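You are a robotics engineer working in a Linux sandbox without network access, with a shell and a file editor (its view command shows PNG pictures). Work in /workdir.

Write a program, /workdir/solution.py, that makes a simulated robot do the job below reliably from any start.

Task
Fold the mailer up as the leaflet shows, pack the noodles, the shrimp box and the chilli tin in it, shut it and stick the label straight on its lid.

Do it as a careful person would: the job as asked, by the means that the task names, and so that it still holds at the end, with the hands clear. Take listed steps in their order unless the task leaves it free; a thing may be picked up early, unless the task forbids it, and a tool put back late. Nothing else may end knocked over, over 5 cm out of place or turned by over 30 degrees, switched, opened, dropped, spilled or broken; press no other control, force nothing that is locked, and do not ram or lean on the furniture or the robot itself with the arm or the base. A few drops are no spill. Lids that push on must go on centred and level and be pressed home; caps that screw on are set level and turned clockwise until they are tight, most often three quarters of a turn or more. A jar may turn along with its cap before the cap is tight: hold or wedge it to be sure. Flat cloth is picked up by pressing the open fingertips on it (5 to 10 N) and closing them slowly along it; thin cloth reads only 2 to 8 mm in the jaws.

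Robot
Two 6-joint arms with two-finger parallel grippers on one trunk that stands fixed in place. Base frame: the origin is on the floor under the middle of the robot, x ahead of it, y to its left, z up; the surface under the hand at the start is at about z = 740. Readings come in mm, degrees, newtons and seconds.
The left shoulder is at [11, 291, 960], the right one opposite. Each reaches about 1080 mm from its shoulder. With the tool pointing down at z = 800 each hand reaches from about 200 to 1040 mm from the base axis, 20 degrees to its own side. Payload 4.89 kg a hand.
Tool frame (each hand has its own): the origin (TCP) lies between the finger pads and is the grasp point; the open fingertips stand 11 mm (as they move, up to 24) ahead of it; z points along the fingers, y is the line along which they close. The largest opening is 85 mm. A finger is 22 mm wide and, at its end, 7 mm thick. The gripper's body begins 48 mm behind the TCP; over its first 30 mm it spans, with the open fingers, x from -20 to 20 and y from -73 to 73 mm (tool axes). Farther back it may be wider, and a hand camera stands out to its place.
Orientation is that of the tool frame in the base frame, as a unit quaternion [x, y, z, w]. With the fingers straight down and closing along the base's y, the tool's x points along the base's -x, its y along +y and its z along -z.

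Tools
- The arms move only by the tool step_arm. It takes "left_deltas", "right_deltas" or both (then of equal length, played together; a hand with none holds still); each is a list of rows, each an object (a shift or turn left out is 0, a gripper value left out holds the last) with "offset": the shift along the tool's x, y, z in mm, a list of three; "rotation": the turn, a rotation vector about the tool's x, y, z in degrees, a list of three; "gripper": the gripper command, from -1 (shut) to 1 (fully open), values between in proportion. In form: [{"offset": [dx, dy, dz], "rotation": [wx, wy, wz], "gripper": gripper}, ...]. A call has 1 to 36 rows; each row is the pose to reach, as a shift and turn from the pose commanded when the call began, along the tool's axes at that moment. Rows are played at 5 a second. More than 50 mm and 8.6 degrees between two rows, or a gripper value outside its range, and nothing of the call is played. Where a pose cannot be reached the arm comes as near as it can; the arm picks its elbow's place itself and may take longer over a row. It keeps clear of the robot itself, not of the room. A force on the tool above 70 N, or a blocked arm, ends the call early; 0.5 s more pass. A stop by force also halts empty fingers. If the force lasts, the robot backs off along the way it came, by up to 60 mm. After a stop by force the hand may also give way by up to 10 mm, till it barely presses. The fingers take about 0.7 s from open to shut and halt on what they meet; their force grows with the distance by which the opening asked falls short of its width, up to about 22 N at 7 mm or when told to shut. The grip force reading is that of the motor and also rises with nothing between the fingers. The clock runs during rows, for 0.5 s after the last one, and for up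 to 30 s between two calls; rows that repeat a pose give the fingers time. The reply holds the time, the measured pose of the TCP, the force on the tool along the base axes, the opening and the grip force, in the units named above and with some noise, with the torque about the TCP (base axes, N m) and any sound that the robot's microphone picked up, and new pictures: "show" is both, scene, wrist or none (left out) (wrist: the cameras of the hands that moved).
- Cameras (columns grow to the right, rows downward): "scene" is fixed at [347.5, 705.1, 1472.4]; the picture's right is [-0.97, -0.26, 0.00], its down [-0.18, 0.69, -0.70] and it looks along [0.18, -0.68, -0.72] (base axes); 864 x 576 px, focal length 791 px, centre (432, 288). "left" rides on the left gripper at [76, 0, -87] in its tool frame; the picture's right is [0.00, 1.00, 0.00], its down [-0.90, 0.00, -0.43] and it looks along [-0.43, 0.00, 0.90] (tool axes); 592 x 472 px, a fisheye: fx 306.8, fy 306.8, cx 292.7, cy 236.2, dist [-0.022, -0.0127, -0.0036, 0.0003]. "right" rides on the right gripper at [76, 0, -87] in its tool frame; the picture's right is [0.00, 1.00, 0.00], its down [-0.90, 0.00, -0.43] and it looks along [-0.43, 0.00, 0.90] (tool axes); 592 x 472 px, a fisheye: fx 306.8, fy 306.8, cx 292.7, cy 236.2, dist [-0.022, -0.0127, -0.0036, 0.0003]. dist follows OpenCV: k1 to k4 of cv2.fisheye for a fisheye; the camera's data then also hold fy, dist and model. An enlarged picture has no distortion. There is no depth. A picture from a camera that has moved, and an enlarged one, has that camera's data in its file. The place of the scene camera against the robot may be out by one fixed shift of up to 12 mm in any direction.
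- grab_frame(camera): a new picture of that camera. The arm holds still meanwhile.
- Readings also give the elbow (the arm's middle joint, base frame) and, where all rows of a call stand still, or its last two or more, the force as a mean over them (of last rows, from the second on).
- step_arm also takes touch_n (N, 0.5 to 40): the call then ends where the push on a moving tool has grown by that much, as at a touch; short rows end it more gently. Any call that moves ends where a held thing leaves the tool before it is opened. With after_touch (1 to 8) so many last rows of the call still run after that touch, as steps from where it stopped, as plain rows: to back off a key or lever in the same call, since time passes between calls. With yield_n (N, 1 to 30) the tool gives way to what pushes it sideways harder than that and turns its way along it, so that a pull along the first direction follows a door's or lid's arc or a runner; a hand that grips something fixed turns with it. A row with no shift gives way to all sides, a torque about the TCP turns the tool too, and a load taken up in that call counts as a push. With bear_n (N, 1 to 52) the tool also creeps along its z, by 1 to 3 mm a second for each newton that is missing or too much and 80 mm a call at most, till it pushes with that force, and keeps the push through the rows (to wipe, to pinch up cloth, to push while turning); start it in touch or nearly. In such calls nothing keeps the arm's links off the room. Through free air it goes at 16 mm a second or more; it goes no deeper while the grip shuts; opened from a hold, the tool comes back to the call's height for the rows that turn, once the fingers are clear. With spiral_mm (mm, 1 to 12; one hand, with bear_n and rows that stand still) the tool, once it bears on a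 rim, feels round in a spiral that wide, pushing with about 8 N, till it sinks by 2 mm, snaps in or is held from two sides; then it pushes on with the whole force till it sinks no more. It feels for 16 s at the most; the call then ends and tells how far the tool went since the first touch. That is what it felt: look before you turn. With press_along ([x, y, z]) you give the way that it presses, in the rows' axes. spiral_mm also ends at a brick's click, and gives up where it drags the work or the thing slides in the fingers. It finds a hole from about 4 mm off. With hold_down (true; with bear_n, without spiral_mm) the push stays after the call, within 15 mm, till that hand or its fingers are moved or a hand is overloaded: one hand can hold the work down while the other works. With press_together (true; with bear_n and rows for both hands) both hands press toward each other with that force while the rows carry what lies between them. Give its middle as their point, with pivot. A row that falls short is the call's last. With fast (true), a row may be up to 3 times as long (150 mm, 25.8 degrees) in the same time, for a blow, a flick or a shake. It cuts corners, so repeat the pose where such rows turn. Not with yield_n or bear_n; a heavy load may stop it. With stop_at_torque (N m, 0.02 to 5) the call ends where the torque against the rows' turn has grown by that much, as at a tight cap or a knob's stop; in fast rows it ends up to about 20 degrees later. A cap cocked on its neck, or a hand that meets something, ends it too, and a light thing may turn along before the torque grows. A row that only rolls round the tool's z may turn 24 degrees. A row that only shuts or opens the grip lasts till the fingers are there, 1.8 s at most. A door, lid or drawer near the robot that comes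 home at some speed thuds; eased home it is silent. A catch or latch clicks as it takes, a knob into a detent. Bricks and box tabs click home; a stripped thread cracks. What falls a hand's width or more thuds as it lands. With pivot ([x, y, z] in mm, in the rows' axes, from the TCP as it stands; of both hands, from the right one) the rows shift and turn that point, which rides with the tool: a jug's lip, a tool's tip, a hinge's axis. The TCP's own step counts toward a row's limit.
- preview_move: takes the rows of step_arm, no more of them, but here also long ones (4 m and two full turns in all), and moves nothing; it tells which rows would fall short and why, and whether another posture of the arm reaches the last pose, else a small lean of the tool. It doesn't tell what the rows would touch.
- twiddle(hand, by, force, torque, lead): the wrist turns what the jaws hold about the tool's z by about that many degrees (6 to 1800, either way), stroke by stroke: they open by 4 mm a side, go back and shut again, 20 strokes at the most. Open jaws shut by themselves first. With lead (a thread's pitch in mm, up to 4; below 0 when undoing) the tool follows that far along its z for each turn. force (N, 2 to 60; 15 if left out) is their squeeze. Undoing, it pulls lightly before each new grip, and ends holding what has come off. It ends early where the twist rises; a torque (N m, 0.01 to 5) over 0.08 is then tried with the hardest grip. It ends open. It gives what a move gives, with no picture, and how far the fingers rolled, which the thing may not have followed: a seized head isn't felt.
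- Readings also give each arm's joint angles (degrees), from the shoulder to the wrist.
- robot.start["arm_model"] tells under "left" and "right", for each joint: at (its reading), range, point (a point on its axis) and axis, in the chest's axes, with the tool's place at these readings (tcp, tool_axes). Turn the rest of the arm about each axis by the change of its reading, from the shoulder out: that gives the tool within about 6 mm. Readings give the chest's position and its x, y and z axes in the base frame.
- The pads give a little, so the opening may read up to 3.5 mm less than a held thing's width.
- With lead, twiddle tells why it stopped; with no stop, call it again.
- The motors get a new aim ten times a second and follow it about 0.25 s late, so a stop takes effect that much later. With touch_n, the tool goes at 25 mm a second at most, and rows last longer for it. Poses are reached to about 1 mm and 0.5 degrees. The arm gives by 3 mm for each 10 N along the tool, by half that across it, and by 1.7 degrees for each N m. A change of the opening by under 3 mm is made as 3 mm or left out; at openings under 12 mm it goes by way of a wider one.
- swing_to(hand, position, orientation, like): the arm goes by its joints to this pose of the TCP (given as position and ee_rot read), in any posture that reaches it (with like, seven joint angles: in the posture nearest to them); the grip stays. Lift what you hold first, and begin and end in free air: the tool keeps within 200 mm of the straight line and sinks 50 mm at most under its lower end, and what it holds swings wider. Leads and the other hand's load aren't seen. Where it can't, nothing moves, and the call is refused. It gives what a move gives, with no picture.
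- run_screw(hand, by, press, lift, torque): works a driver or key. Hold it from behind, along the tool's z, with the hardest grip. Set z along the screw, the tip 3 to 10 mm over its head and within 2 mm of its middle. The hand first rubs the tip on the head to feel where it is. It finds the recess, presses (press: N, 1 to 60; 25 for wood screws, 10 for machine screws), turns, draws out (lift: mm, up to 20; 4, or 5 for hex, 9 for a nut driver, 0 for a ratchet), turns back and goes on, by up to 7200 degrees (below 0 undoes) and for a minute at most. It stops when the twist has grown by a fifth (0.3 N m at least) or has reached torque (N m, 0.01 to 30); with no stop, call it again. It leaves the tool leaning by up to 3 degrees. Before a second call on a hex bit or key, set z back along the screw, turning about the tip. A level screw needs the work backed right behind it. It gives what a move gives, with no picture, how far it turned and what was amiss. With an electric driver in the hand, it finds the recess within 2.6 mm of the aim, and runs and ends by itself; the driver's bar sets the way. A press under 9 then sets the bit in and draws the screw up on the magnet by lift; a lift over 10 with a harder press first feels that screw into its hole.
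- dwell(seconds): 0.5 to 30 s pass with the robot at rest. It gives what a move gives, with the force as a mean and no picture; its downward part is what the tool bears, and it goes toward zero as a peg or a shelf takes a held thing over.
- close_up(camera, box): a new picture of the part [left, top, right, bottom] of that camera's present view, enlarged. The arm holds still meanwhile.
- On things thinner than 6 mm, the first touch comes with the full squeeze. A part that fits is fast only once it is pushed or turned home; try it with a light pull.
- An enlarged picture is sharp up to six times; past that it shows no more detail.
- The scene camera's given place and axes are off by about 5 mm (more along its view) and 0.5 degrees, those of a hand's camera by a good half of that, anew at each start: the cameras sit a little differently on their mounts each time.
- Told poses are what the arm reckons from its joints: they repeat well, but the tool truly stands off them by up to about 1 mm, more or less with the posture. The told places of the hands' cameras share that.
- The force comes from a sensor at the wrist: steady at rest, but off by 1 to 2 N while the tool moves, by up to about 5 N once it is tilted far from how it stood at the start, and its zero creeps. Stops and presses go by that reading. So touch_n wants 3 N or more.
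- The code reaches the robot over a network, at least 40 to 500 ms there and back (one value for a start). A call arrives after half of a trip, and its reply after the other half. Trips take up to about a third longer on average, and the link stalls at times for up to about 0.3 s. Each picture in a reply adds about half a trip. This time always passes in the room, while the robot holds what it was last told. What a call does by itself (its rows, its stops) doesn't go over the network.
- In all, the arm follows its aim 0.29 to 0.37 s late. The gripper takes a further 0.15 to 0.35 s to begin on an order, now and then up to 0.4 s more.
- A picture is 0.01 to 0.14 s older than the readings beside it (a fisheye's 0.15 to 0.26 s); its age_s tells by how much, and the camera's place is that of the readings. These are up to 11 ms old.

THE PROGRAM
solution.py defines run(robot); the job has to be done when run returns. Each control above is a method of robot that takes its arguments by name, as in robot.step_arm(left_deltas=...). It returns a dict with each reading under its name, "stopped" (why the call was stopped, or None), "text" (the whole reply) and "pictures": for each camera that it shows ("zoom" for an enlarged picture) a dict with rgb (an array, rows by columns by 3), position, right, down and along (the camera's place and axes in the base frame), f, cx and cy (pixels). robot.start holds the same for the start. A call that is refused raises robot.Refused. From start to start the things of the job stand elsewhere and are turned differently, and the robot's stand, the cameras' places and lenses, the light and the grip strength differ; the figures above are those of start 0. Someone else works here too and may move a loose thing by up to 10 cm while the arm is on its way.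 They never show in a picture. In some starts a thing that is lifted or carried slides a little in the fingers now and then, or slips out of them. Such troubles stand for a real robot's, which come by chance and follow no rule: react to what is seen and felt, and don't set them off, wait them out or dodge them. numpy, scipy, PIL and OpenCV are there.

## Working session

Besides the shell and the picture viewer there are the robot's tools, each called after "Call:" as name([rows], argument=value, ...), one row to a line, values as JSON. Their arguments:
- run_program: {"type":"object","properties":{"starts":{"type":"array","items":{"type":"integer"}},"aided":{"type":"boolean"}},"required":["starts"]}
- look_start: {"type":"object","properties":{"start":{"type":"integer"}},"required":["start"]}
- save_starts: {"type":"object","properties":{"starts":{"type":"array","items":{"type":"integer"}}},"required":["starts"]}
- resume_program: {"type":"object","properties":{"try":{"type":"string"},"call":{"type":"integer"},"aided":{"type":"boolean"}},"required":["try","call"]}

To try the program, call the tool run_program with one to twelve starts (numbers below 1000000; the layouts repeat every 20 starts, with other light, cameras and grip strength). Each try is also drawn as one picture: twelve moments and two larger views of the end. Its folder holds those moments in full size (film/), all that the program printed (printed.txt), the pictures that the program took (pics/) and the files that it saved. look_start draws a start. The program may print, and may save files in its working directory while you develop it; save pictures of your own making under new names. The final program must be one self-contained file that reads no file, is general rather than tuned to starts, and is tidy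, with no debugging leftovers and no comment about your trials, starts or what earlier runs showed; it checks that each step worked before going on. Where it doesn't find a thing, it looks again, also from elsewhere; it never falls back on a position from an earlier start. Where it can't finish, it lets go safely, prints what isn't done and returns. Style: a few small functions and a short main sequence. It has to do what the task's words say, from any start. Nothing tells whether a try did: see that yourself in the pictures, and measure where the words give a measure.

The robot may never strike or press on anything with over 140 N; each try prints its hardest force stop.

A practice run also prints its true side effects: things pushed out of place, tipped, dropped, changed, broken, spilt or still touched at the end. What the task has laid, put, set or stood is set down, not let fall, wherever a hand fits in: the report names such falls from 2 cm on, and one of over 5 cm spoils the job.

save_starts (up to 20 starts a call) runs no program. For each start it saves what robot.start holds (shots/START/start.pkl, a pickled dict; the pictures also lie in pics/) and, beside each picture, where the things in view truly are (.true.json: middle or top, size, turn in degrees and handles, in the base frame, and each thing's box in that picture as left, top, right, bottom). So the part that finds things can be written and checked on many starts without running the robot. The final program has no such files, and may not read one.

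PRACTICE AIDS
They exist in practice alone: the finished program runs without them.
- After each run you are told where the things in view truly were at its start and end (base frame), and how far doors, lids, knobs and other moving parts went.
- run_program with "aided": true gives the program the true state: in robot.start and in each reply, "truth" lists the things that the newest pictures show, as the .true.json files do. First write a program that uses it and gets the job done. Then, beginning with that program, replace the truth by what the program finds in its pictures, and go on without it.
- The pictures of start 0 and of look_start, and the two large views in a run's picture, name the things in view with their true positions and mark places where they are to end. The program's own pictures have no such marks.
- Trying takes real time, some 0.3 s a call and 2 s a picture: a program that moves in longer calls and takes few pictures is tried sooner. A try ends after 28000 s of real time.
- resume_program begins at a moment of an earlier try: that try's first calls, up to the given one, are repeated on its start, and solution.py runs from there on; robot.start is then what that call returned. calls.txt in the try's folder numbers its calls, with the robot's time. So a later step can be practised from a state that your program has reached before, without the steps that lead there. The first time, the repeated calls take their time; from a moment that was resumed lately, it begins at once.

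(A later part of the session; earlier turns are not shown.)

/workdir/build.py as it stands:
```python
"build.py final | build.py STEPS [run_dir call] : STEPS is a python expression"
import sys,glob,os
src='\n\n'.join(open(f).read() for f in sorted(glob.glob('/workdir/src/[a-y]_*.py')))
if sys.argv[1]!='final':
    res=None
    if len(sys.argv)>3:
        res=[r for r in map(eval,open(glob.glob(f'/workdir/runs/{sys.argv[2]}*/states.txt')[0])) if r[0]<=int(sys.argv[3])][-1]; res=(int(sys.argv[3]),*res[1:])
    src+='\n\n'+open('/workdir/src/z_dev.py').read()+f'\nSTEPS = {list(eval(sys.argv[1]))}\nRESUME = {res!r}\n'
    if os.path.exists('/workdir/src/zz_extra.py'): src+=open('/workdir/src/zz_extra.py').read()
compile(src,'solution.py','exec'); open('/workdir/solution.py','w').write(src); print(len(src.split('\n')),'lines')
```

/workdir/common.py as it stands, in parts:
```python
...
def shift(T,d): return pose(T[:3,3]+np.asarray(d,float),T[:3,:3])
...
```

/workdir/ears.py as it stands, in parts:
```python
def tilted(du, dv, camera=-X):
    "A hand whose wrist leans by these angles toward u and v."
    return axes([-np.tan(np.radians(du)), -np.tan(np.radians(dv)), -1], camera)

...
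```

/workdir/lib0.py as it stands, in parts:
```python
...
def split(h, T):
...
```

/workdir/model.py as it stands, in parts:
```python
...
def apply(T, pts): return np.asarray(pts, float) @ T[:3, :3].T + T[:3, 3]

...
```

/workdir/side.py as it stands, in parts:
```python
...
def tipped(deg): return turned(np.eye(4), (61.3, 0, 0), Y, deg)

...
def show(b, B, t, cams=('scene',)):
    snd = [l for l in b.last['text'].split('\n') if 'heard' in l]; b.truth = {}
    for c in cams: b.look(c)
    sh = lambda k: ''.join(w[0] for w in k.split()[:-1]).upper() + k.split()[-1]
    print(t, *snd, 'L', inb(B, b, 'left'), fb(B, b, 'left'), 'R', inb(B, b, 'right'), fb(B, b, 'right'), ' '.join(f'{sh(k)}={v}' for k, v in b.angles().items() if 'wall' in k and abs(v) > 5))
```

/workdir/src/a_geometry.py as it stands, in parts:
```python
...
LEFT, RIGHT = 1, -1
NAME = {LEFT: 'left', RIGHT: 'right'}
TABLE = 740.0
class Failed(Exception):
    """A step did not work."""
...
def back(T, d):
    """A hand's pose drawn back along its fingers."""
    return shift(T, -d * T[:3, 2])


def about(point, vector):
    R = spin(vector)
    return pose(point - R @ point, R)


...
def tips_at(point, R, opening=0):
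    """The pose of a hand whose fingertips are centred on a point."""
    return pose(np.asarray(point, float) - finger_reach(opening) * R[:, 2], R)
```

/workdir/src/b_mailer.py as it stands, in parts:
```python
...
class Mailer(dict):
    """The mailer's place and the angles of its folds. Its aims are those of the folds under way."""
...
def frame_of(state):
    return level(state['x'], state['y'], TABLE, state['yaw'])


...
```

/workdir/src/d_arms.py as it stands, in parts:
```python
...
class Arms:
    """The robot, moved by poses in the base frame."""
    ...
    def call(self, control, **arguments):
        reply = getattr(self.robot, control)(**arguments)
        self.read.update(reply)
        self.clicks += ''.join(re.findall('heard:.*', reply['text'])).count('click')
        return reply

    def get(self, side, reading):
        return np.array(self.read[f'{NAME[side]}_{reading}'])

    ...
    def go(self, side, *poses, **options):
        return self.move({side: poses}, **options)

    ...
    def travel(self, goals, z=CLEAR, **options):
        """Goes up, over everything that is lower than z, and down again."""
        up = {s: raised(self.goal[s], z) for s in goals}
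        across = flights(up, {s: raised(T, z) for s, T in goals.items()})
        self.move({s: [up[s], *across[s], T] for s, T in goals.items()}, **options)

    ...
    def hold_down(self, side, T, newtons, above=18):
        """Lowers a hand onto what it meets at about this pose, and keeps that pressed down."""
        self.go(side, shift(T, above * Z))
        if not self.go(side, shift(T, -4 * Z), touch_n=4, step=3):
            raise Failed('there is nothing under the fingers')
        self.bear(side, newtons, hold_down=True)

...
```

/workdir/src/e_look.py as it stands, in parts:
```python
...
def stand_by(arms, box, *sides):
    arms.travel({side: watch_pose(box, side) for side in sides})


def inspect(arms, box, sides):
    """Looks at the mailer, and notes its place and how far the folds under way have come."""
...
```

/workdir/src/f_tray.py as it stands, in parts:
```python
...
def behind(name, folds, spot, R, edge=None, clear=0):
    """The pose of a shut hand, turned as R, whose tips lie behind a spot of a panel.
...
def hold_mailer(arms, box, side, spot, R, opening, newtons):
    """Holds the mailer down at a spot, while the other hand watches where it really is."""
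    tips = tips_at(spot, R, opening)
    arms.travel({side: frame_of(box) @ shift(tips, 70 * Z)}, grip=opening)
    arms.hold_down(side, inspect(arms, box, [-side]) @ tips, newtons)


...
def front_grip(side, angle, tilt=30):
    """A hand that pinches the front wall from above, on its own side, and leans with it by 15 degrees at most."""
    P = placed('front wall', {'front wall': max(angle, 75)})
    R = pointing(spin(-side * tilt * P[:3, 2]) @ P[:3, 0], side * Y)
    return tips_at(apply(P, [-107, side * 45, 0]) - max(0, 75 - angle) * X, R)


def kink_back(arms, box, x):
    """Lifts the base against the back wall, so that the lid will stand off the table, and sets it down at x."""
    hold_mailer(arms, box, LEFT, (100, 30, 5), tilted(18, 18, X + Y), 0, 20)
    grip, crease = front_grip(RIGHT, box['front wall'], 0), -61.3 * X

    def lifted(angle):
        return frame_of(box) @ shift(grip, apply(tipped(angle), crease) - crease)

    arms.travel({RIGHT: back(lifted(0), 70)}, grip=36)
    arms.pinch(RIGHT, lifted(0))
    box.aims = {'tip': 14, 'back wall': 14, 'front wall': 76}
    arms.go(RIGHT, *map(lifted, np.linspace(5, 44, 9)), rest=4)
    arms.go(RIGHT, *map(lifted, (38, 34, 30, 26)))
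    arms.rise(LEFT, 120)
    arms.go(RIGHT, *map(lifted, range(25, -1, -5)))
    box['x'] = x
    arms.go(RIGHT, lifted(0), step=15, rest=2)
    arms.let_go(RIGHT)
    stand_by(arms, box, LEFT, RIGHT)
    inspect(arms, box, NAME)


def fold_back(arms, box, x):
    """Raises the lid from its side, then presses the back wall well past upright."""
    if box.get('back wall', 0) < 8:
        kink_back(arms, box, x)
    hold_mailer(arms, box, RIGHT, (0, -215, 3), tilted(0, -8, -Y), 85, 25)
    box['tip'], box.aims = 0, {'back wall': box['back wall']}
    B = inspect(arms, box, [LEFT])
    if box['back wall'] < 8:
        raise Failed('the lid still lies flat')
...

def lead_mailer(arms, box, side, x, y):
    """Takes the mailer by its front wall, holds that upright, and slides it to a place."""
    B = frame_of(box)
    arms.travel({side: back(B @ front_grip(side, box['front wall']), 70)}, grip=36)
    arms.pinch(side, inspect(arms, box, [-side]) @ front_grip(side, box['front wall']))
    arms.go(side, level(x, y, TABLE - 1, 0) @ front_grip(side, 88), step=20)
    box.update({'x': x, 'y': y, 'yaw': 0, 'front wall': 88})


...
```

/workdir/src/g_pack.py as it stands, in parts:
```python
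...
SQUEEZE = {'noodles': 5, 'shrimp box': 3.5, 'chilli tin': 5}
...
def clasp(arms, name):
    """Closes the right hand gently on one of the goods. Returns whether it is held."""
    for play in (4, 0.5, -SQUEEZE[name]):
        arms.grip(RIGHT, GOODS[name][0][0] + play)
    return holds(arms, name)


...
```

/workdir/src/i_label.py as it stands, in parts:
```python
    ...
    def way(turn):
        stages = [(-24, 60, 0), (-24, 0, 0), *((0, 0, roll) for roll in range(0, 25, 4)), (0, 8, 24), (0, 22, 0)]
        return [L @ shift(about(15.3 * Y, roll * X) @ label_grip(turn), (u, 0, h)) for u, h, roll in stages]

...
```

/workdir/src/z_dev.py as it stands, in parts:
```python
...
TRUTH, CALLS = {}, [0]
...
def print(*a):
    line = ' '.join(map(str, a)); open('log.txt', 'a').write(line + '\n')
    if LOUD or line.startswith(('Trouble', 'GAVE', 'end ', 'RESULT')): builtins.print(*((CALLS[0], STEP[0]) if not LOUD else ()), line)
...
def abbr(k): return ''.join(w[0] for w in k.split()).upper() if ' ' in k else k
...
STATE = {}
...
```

View /workdir/tmp/o.png

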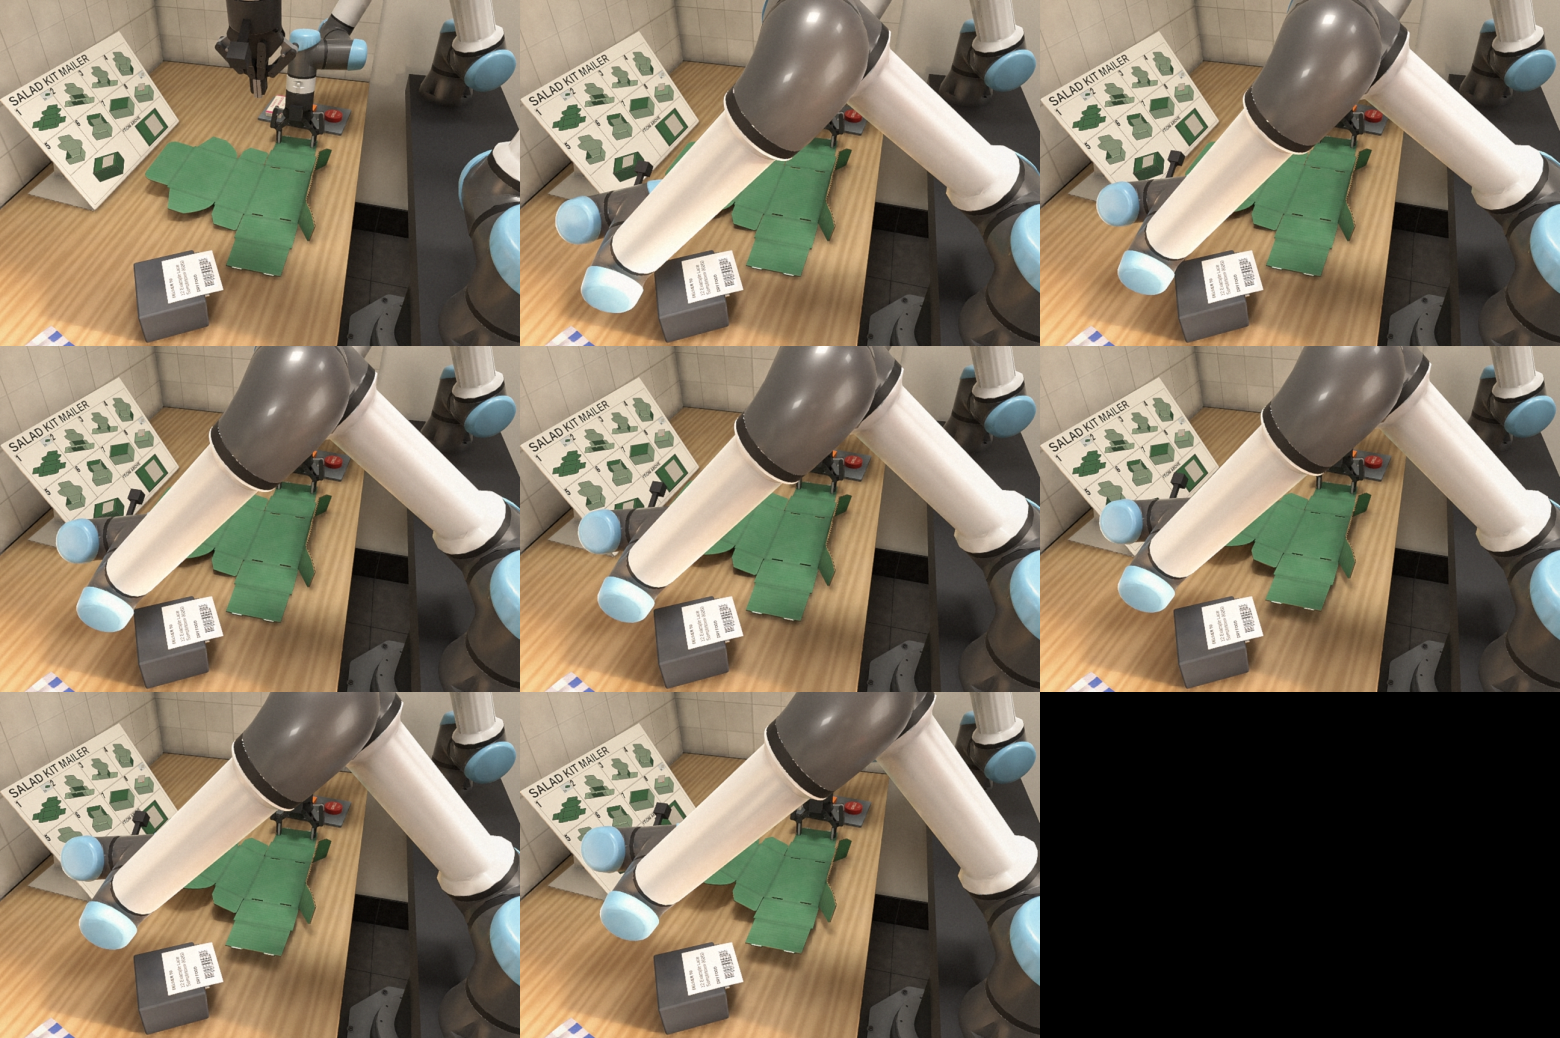

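```bash
cd /workdir
python - <<'E'
s=open('/workdir/src/f_tray.py').read()
a=s.index('def fold_back('); b=s.index('def lead_mailer(')
new='''def behind_lid(angle, u=117, v=-10, du=26, dv=26):
    """The shut left hand behind a spot of the back wall, the lid or the flap, which stand at an angle."""
    return behind('flap', {'back wall': angle}, (u, v), tilted(du, dv, -Y), (u, 83))


def behind_flap(angle):
    return behind_lid(angle, 285, np.interp(angle, [10, 22, 65, 100], [65, 35, 35, 65]), 0, 55)


def raise_lid(arms, box):
    """While the base is held down, gets under the flap from its side, and swings it up and half way back."""
    hold_mailer(arms, box, RIGHT, (0, -40, 3), tilted(-10, 0, -X), 85, 25)
    box['tip'], box.aims = 0, {'back wall': box['back wall']}
    B = inspect(arms, box, [LEFT])
    if box['back wall'] < 9:
        raise Failed('the lid still lies flat')
    start = max(box['back wall'] - 4, 7)
    arms.travel({LEFT: B @ shift(behind_flap(start), (0, np.interp(start, [10, 22], [50, 80]), 10))}, grip=0)
    arms.go(LEFT, B @ behind_flap(start), step=20)
    box.aims = {'tip': 0, 'back wall': 55}
    arms.go(LEFT, *(B @ behind_flap(angle) for angle in (*np.linspace(start, 100, 19), *range(90, 49, -10))))


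def fold_back(arms, box, x):
    """Raises the lid, moves the holding hand out of its way, and presses the back wall well past upright."""
    if box.get('back wall', 0) < 9:
        kink_back(arms, box, x)
    raise_lid(arms, box)
    B, hold = frame_of(box), tips_at((0, -215, 3), tilted(0, -8, -Y), 85)
    arms.travel({RIGHT: B @ shift(hold, 70 * Z)}, z=TABLE + 140)
    arms.hold_down(RIGHT, B @ hold, 25)
    stages = (100, 285, 65, 0, 55), (125, 285, 50, 26, 26), (132, 117, -10, 26, 26)
    box.aims = {'tip': 0, 'back wall': 88, 'front wall': 80, 'left back ear': -19, 'right back ear': -19}
    arms.go(LEFT, *(B @ behind_flap(angle) for angle in range(55, 101, 5)),
            *(B @ behind_lid(*stage) for a, b in zip(stages, stages[1:]) for stage in np.linspace(a, b, 8)[1:]))
    arms.go(LEFT, *(B @ behind_lid(angle) for angle in range(134, 165, 3)))
    arms.call('dwell', seconds=4)
    arms.go(LEFT, *(B @ behind_lid(t, du=np.interp(t, [110, 150], [52, 26]), dv=np.interp(t, [110, 150], [33, 26]))
                    for t in range(150, 79, -5)))
    arms.go(LEFT, B @ tips_at((135, 40, 100), tilted(20, 26, -Y)), B @ tips_at((110, 230, 160), tilted(0, 10, -Y)))
    stand_by(arms, box, LEFT, RIGHT)
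    inspect(arms, box, NAME)
    if box['back wall'] < 78:
        raise Failed('the back wall does not stay up')
    box['tip'] = 0


'''
s=s[:a]+new+s[b:]
s=s.replace('''    grip, crease = front_grip(RIGHT, box['front wall'], 0), -61.3 * X
''','''    grip = front_grip(RIGHT, box['front wall'], 0)
''').replace('''frame_of(box) @ shift(grip, apply(tipped(angle), crease) - crease)''','''frame_of(box) @ tipped(angle) @ about(-61.3 * X, -angle / 2 * Y) @ grip''')
open('/workdir/src/f_tray.py','w').write(s)
E
cat > src/zz_extra.py <<'E'
_raise_lid, _rise = raise_lid, Arms.rise
def rise(self, side, h):
    if h == 120: show(self, Mailer(STATE['box']), 'RESULT kink', 'wall', cams=('scene', 'left', 'right'))
    _rise(self, side, h)
Arms.rise = rise
def raise_lid(arms, box):
    _raise_lid(arms, box)
    show(arms, box, 'RESULT raised', cams=('scene', 'left', 'right')); print('RESULT', TRUTH.get('mailer'))
def EXTRA(arms, box):
    print('RESULT', {abbr(k): round(v, 1) for k, v in box.items()})
    show(arms, box, 'RESULT done', cams=('scene', 'left', 'right')); print('RESULT', TRUTH.get('mailer'))
E
python build.py '[1]' 099_start84 37
```

```text
1462 lines
```

Call:
resume_program(try="099_start84", call=37, aided=true)

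```text
start 84: the program ran to its end; ended at 220 s after 68 calls; force stops 0; side effects: none; picture: runs/103_start84/film.png
truly, at the start (base frame, mm): mailer middle [413.0, 53.0, 741.0], turned -96.0 degrees; noodles middle [555.0, -297.0, 758.0], turned -94.0 degrees; mailer inside top [417.0, 53.0, 743.0], turned -96.0 degrees; shrimp box middle [468.0, -282.0, 758.0], turned -99.0 degrees; chilli tin middle [380.0, -278.0, 758.0], turned -96.0 degrees; label middle [549.0, 434.0, 815.0], turned -58.0 degrees; mailer left back ear middle [522.0, 164.0, 741.0], turned to 0.0 degrees (shut 90.0, open 0.0); mailer left wall top middle [432.0, 227.0, 741.0], turned to 0.0 degrees (shut 90.0, open 0.0); mailer left outer wall middle [428.0, 187.0, 741.0], turned to 0.0 degrees (shut 90.0, open 0.0); mailer left inner wall middle [436.0, 266.0, 741.0], turned to 0.0 degrees (shut 90.0, open 0.0); mailer left lid wing middle [619.0, 145.0, 741.0], turned to 0.0 degrees (shut 90.0, open 0.0); goods board middle [468.0, -287.0, 745.0], turned -96.0 degrees; mailer back wall middle [510.0, 42.0, 741.0], turned to -0.0 degrees (shut 90.0, open 0.0); mailer left front ear middle [330.0, 186.0, 741.0], turned to -0.0 degrees (shut 90.0, open 0.0); mailer lid middle [606.0, 32.0, 741.0], turned to -0.0 degrees (shut 90.0, open 0.0); label feeder middle [580.0, 453.0, 777.0], turned -58.0 degrees
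truly, at the end (base frame, mm): mailer middle [467.0, 90.0, 741.0], turned -92.0 degrees; noodles middle [555.0, -297.0, 758.0], turned -94.0 degrees; mailer inside top [471.0, 90.0, 743.0], turned -92.0 degrees; shrimp box middle [468.0, -282.0, 758.0], turned -99.0 degrees; chilli tin middle [380.0, -278.0, 758.0], turned -96.0 degrees; label middle [549.0, 434.0, 815.0], turned -58.0 degrees; mailer tuck flap middle [535.0, 87.0, 967.0], turned to 0.9 degrees (shut 90.0, open 0.0); mailer right lid wing middle [528.0, -27.0, 874.0], turned to 0.0 degrees (shut 90.0, open 0.0); mailer left lid wing middle [537.0, 201.0, 874.0], turned to 0.2 degrees (shut 90.0, open 0.0); mailer lid middle [532.0, 87.0, 874.0], turned to 0.3 degrees (shut 90.0, open 0.0); mailer right back ear middle [535.0, -34.0, 776.0], turned to -22.4 degrees (shut 90.0, open 0.0); mailer left back ear middle [545.0, 207.0, 776.0], turned to -22.4 degrees (shut 90.0, open 0.0); mailer right front ear middle [379.0, -24.0, 774.0], turned to -34.1 degrees (shut 90.0, open 0.0); mailer left front ear middle [389.0, 211.0, 774.0], turned to -34.2 degrees (shut 90.0, open 0.0); mailer right wall top middle [459.0, -85.0, 742.0], turned to -0.2 degrees (shut 90.0, open 0.0); mailer right outer wall middle [461.0, -45.0, 742.0], turned to 0.0 degrees (shut 90.0, open 0.0)
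truly, parts that move: mailer left back ear turns from 90 (shut) to 0 (open) degrees: 0 at the start, -50.5 to 0.1 on the way, -22.4 at the end; mailer left wall top turns from 90 (shut) to 0 (open) degrees: 0 at the start, 0 to 0.1 on the way, 0.1 at the end; mailer left outer wall turns from 90 (shut) to 0 (open) degrees: 0 at the start, 0 to 0.8 on the way, 0 at the end; mailer left inner wall turns from 90 (shut) to 0 (open) degrees: 0 at the start, 0 to 0 on the way, -0 at the end; mailer left lid wing turns from 90 (shut) to 0 (open) degrees: 0 at the start, 0 to 0.2 on the way, 0.2 at the end; mailer back wall turns from 90 (shut) to 0 (open) degrees: -0 at the start, -0 to 154.4 on the way, 88.1 at the end; mailer left front ear turns from 90 (shut) to 0 (open) degrees: -0 at the start, -71.3 to -0 on the way, -34.2 at the end; mailer lid turns from 90 (shut) to 0 (open) degrees: -0 at the start, -6.7 to 3.2 on the way, 0.3 at the end
47 fold_back(470,) Trouble: the card slipped from the fingers.
89 fold_back(470,) RESULT {'name': 'mailer', 'centre': [472.0, 93.0, 741.0], 'size': [196.0, 123.0, 3.0], 'yaw': -92.0, 'tilt': 0, 'foot_top_z': [740.0, 743.0]}
102 fold_back(470,) RESULT {'x': np.float64(467.0), 'y': np.float64(91.1), 'yaw': np.float64(-2.3), 'FW': np.float64(80.7), 'LFE': -36.1, 'RFE': -36.4, 'tip': 0, 'BW': np.float64(88.4), 'LBE': np.float64(-23.2), 'RBE': np.float64(-23.0)}
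105 fold_back(470,) RESULT {'name': 'mailer', 'centre': [467.0, 90.0, 741.0], 'size': [196.0, 123.0, 3.0], 'yaw': -92.0, 'tilt': 0, 'foot_top_z': [740.0, 743.0]}
105 fold_back(470,) end call 105 t 218.6
```

```bash
cd /workdir && cut -c1-260 runs/103_start84/log.txt | head -20; sed -n 1,14p runs/103_start84/calls.txt | tr '\n' ';'; grep -B3 -A3 "card slipped" runs/073_start21/log.txt | cut -c1-200;  grep -h "left the tool" runs/0[789]*/log.txt | grep -i "right hand" | cut -c1-70 | sort | uniq -c | sort -k3 -n | head -60
```

```text
== fold_back [470] call 38 t 80.9
  see 40 [392.2  94.5   0.4] err [0.2 1.5 0.4] mf 0.000/1 0.2s
    stop 47 stopped in row 11 (right hand): the held thing left the tool; the commanded pose is now the measured
Trouble: the card slipped from the fingers.
  see 56 [391.6  94.6   0.6] err [-0.4  0.6 -0.4] mf 0.000/1 0.5s tip=6/? BW=6/? FW=87/87.4
  see 58 [391.7  94.4   0.6] err [-0.3  0.4 -0.4] mf 0.000/1 0.2s
   RESULT kink l [99.7 30.9  6.8] [-4.4  0.3 19. ] r [-39.3 -44.9 100.5] [ 4.7  1.7 -3.5] g=0,3 BW=30.9 FW=67.7
  see 77 [467.5  95.3   0.8] err [-2.5  1.3 -0.2] mf 0.000/1 0.5s tip=15/? BW=15/? FW=80/80.4
  see 79 [467.5  95.4   0.8] err [-2.5  1.4 -0.2] mf 0.000/1 0.2s
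  see 83 [467.7  95.4   0.8] err [-0.3  1.4 -0.2] mf 0.000/1 0.2s BW=14/14.2
   RESULT raised l [229.8  43.7 151.6] [ 1.1 -1.3  3.4] r [  4.2 -39.9  -9.8] [ 0.4 -3.  25.6] g=0,86 BW=48.7 FW=81.3 RFE=-34.1
RESULT {'name': 'mailer', 'centre': [472.0, 93.0, 741.0], 'size': [196.0, 123.0, 3.0], 'yaw': -92.0, 'tilt': 0, 'foot_top_z': [740.0, 743.0]}
    stop 90 stopped in row 3 (right hand): the held thing left the tool; the commanded pose is now the measured 
  see 102 [467.   91.1  -2.3] err [-0.   1.1 -0.3] mf 0.000/1 0.6s tip=0/? BW=88/? FW=81/? LBE=-23/-22.4 RBE=-23/-22.4
RESULT {'x': np.float64(467.0), 'y': np.float64(91.1), 'yaw': np.float64(-2.3), 'FW': np.float64(80.7), 'LFE': -36.1, 'RFE': -36.4, 'tip': 0, 'BW': np.float64(88.4), 'LBE': np.float64(-23.2), 'RBE': np.float64(-23.0)}
   RESULT done l [ -5.9 169.3 347.2] [ 0.2 -1.5  0.3] r [   1.6 -163.8  345. ] [-0.2 -0.4  0.4] g=0,85 LBE=-22.4 LFE=-34.2 RBE=-22.4 RFE=-34.1
RESULT {'name': 'mailer', 'centre': [467.0, 90.0, 741.0], 'size': [196.0, 123.0, 3.0], 'yaw': -92.0, 'tilt': 0, 'foot_top_z': [740.0, 743.0]}
end call 105 t 218.6
1 2.1 s step_arm;2 2.2 s grab_frame;3 2.4 s grab_frame;4 7.9 s step_arm;5 8.0 s grab_frame;6 8.2 s grab_frame;7 12.2 s step_arm;8 15.6 s step_arm;9 15.7 s grab_frame;10 15.8 s grab_frame;11 17.4 s step_arm;12 19.7 s step_arm;13 22.2 s step_arm;14 23.6 s step_arm;== fold_back [502] call 35 t 76.4
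  see 37 [499.5  53.1   3.4] err  mf 0.000/1 0.2s
    stop 44 stopped in row 13 (right hand): the held thing left the tool; the commanded pose is now the measured
Trouble: the card slipped from the fingers.
  see 53 [499.2  53.7   3.5] err  mf 0.001/1 0.4s
  see 55 [499.6  53.9   3.4] err  mf 0.001/1 0.2s
  see 71 [497.1  53.5   3.3] err  mf 0.000/1 0.6s tip=12/? BW=12/? FW=69/?
      1     stop 44 stopped in row 13 (right hand): the held thing left the to
      1     stop 46 stopped in row 11 (right hand): the held thing left the to
      1     stop 97 stopped in row 3 (right hand): the held thing left the too
      1     stop 99 stopped in row 2 (right hand): the held thing left the too
      1     stop 100 stopped in row 3 (right hand): the held thing left the to
      1     stop 101 stopped in row 3 (right hand): the held thing left the to
      2     stop 102 stopped in row 4 (right hand): the held thing left the to
      6     stop 102 stopped in row 3 (right hand): the held thing left the to
      1     stop 103 stopped in row 3 (right hand): the held thing left the to
      1     stop 104 stopped in row 2 (right hand): the held thing left the to
      2     stop 105 stopped in row 2 (right hand): the held thing left the to
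      3     stop 105 stopped in row 3 (right hand): the held thing left the to
      1     stop 106 stopped in row 4 (right hand): the held thing left the to
      2     stop 107 stopped in row 3 (right hand): the held thing left the to
      1     stop 136 stopped in row 1 (right hand): the held thing left the to
      1     stop 186 stopped in row 5 (right hand): the held thing left the to
      1     stop 197 stopped in row 11 (right hand): the held thing left the t
      1     stop 205 stopped in row 4 (right hand): the held thing left the to
      1     stop 215 stopped in row 19 (right hand): the held thing left the t
      1     stop 226 stopped in row 3 (right hand): the held thing left the to
      1     stop 227 stopped in row 3 (right hand): the held thing left the to
      1     stop 229 stopped in row 3 (right hand): the held thing left the to
      4     stop 230 stopped in row 3 (right hand): the held thing left the to
      1     stop 231 stopped in row 3 (right hand): the held thing left the to
      5     stop 232 stopped in row 3 (right hand): the held thing left the to
      1     stop 234 stopped in row 3 (right hand): the held thing left the to
      4     stop 235 stopped in row 3 (right hand): the held thing left the to
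      1     stop 236 stopped in row 3 (right hand): the held thing left the to
      3     stop 237 stopped in row 3 (right hand): the held thing left the to
      2     stop 239 stopped in row 3 (right hand): the held thing left the to
      1     stop 242 stopped in row 3 (right hand): the held thing left the to
      1     stop 243 stopped in row 3 (right hand): the held thing left the to
      2     stop 257 stopped in row 3 (right hand): the held thing left the to
      1     stop 260 stopped in row 2 (right hand): the held thing left the to
      1     stop 266 stopped in row 3 (right hand): the held thing left the to
      1     stop 272 stopped in row 3 (right hand): the held thing left the to
      2     stop 277 stopped in row 2 (right hand): the held thing left the to
      1     stop 279 stopped in row 2 (right hand): the held thing left the to
      3     stop 280 stopped in row 2 (right hand): the held thing left the to
      2     stop 281 stopped in row 2 (right hand): the held thing left the to
      3     stop 282 stopped in row 2 (right hand): the held thing left the to
      2     stop 283 stopped in row 2 (right hand): the held thing left the to
      3     stop 285 stopped in row 2 (right hand): the held thing left the to
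      2     stop 286 stopped in row 2 (right hand): the held thing left the to
      1     stop 287 stopped in row 11 (right hand): the held thing left the t
      4     stop 287 stopped in row 2 (right hand): the held thing left the to
      1     stop 288 stopped in row 2 (right hand): the held thing left the to
      1     stop 289 stopped in row 2 (right hand): the held thing left the to
      1     stop 292 stopped in row 2 (right hand): the held thing left the to
      1     stop 293 stopped in row 2 (right hand): the held thing left the to
      1     stop 295 stopped in row 3 (right hand): the held thing left the to
      3     stop 310 stopped in row 2 (right hand): the held thing left the to
      1     stop 316 stopped in row 2 (right hand): the held thing left the to
      1     stop 322 stopped in row 2 (right hand): the held thing left the to
      1     stop 344 stopped in row 2 (right hand): the held thing left the to
```

```bash
cd /workdir && python - <<'E'
s=open('/workdir/src/f_tray.py').read()
a=s.index('def behind_flap('); b=s.index('def lead_mailer(')
new='''def behind_flap(angle, aside=0):
    T = behind_lid(angle, 285, np.interp(angle, [10, 22, 65, 100], [65, 35, 35, 65]), 0, 55)
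    return shift(T, aside * (np.interp(angle, [10, 22], [50, 80]) * Y + 10 * Z))


def swing_lid(arms, box, spot, R, newtons):
    """While the right hand holds the blank at a spot, the left gets under the flap and swings it past upright."""
    hold_mailer(arms, box, RIGHT, spot, R, 85, newtons)
    box['tip'], box.aims = 0, {'back wall': box['back wall']}
    B = inspect(arms, box, [LEFT])
    if box['back wall'] < 9:
        raise Failed('the lid still lies flat')
    start = max(0.85 * box['back wall'] - 2, 7)
    arms.travel({LEFT: B @ behind_flap(start, aside=1)}, grip=0)
    arms.go(LEFT, B @ behind_flap(start), step=20)
    box.aims = {'tip': 0, 'back wall': 48}
    arms.go(LEFT, *(B @ behind_flap(angle) for angle in np.linspace(start, 100, 19)))
    return B


def raise_lid(arms, box):
    """Breaks in the crease of the back wall, for which the base itself has to be held down."""
    B = swing_lid(arms, box, (0, -30, 3), tilted(-10, 0, -X), 35)
    arms.go(LEFT, *(B @ behind_flap(angle) for angle in range(95, 34, -10)), B @ behind_flap(35, aside=1))
    stand_by(arms, box, LEFT, RIGHT)
    inspect(arms, box, NAME)
    if box['back wall'] < 30:
        raise Failed('the lid does not come up')


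def fold_back(arms, box, x):
    """Presses the back wall well past upright, with the holding hand out of the lid's way."""
    if box.get('back wall', 0) < 9:
        kink_back(arms, box, x)
    if box['back wall'] < 30:
        raise_lid(arms, box)
    B = swing_lid(arms, box, (0, -215, 3), tilted(0, -8, -Y), 25)
    stages = (100, 285, 65, 0, 55), (125, 285, 50, 26, 26), (132, 117, -10, 26, 26)
    box.aims = {'back wall': 88, 'front wall': 80, 'left back ear': -19, 'right back ear': -19}
    arms.go(LEFT, *(B @ behind_lid(*stage) for a, b in zip(stages, stages[1:]) for stage in np.linspace(a, b, 8)[1:]))
    arms.go(LEFT, *(B @ behind_lid(angle) for angle in range(134, 165, 3)))
    arms.call('dwell', seconds=4)
    arms.go(LEFT, *(B @ behind_lid(t, du=np.interp(t, [110, 150], [52, 26]), dv=np.interp(t, [110, 150], [33, 26]))
                    for t in range(150, 79, -5)))
    arms.go(LEFT, B @ tips_at((135, 40, 100), tilted(20, 26, -Y)), B @ tips_at((110, 230, 160), tilted(0, 10, -Y)))
    stand_by(arms, box, LEFT, RIGHT)
    inspect(arms, box, NAME)
    if box['back wall'] < 78:
        raise Failed('the back wall does not stay up')


'''
s=s[:a]+new+s[b:]
open('/workdir/src/f_tray.py','w').write(s)
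E
cat > src/zz_extra.py <<'E'
def EXTRA(arms, box):
    for l in open('log.txt').read().split('== fold_back')[1].split('\n'):
        if '  see' in l or 'stop' in l: builtins.print(l[:150])
E
python build.py '[0,1]'
```

```text
1463 lines
```

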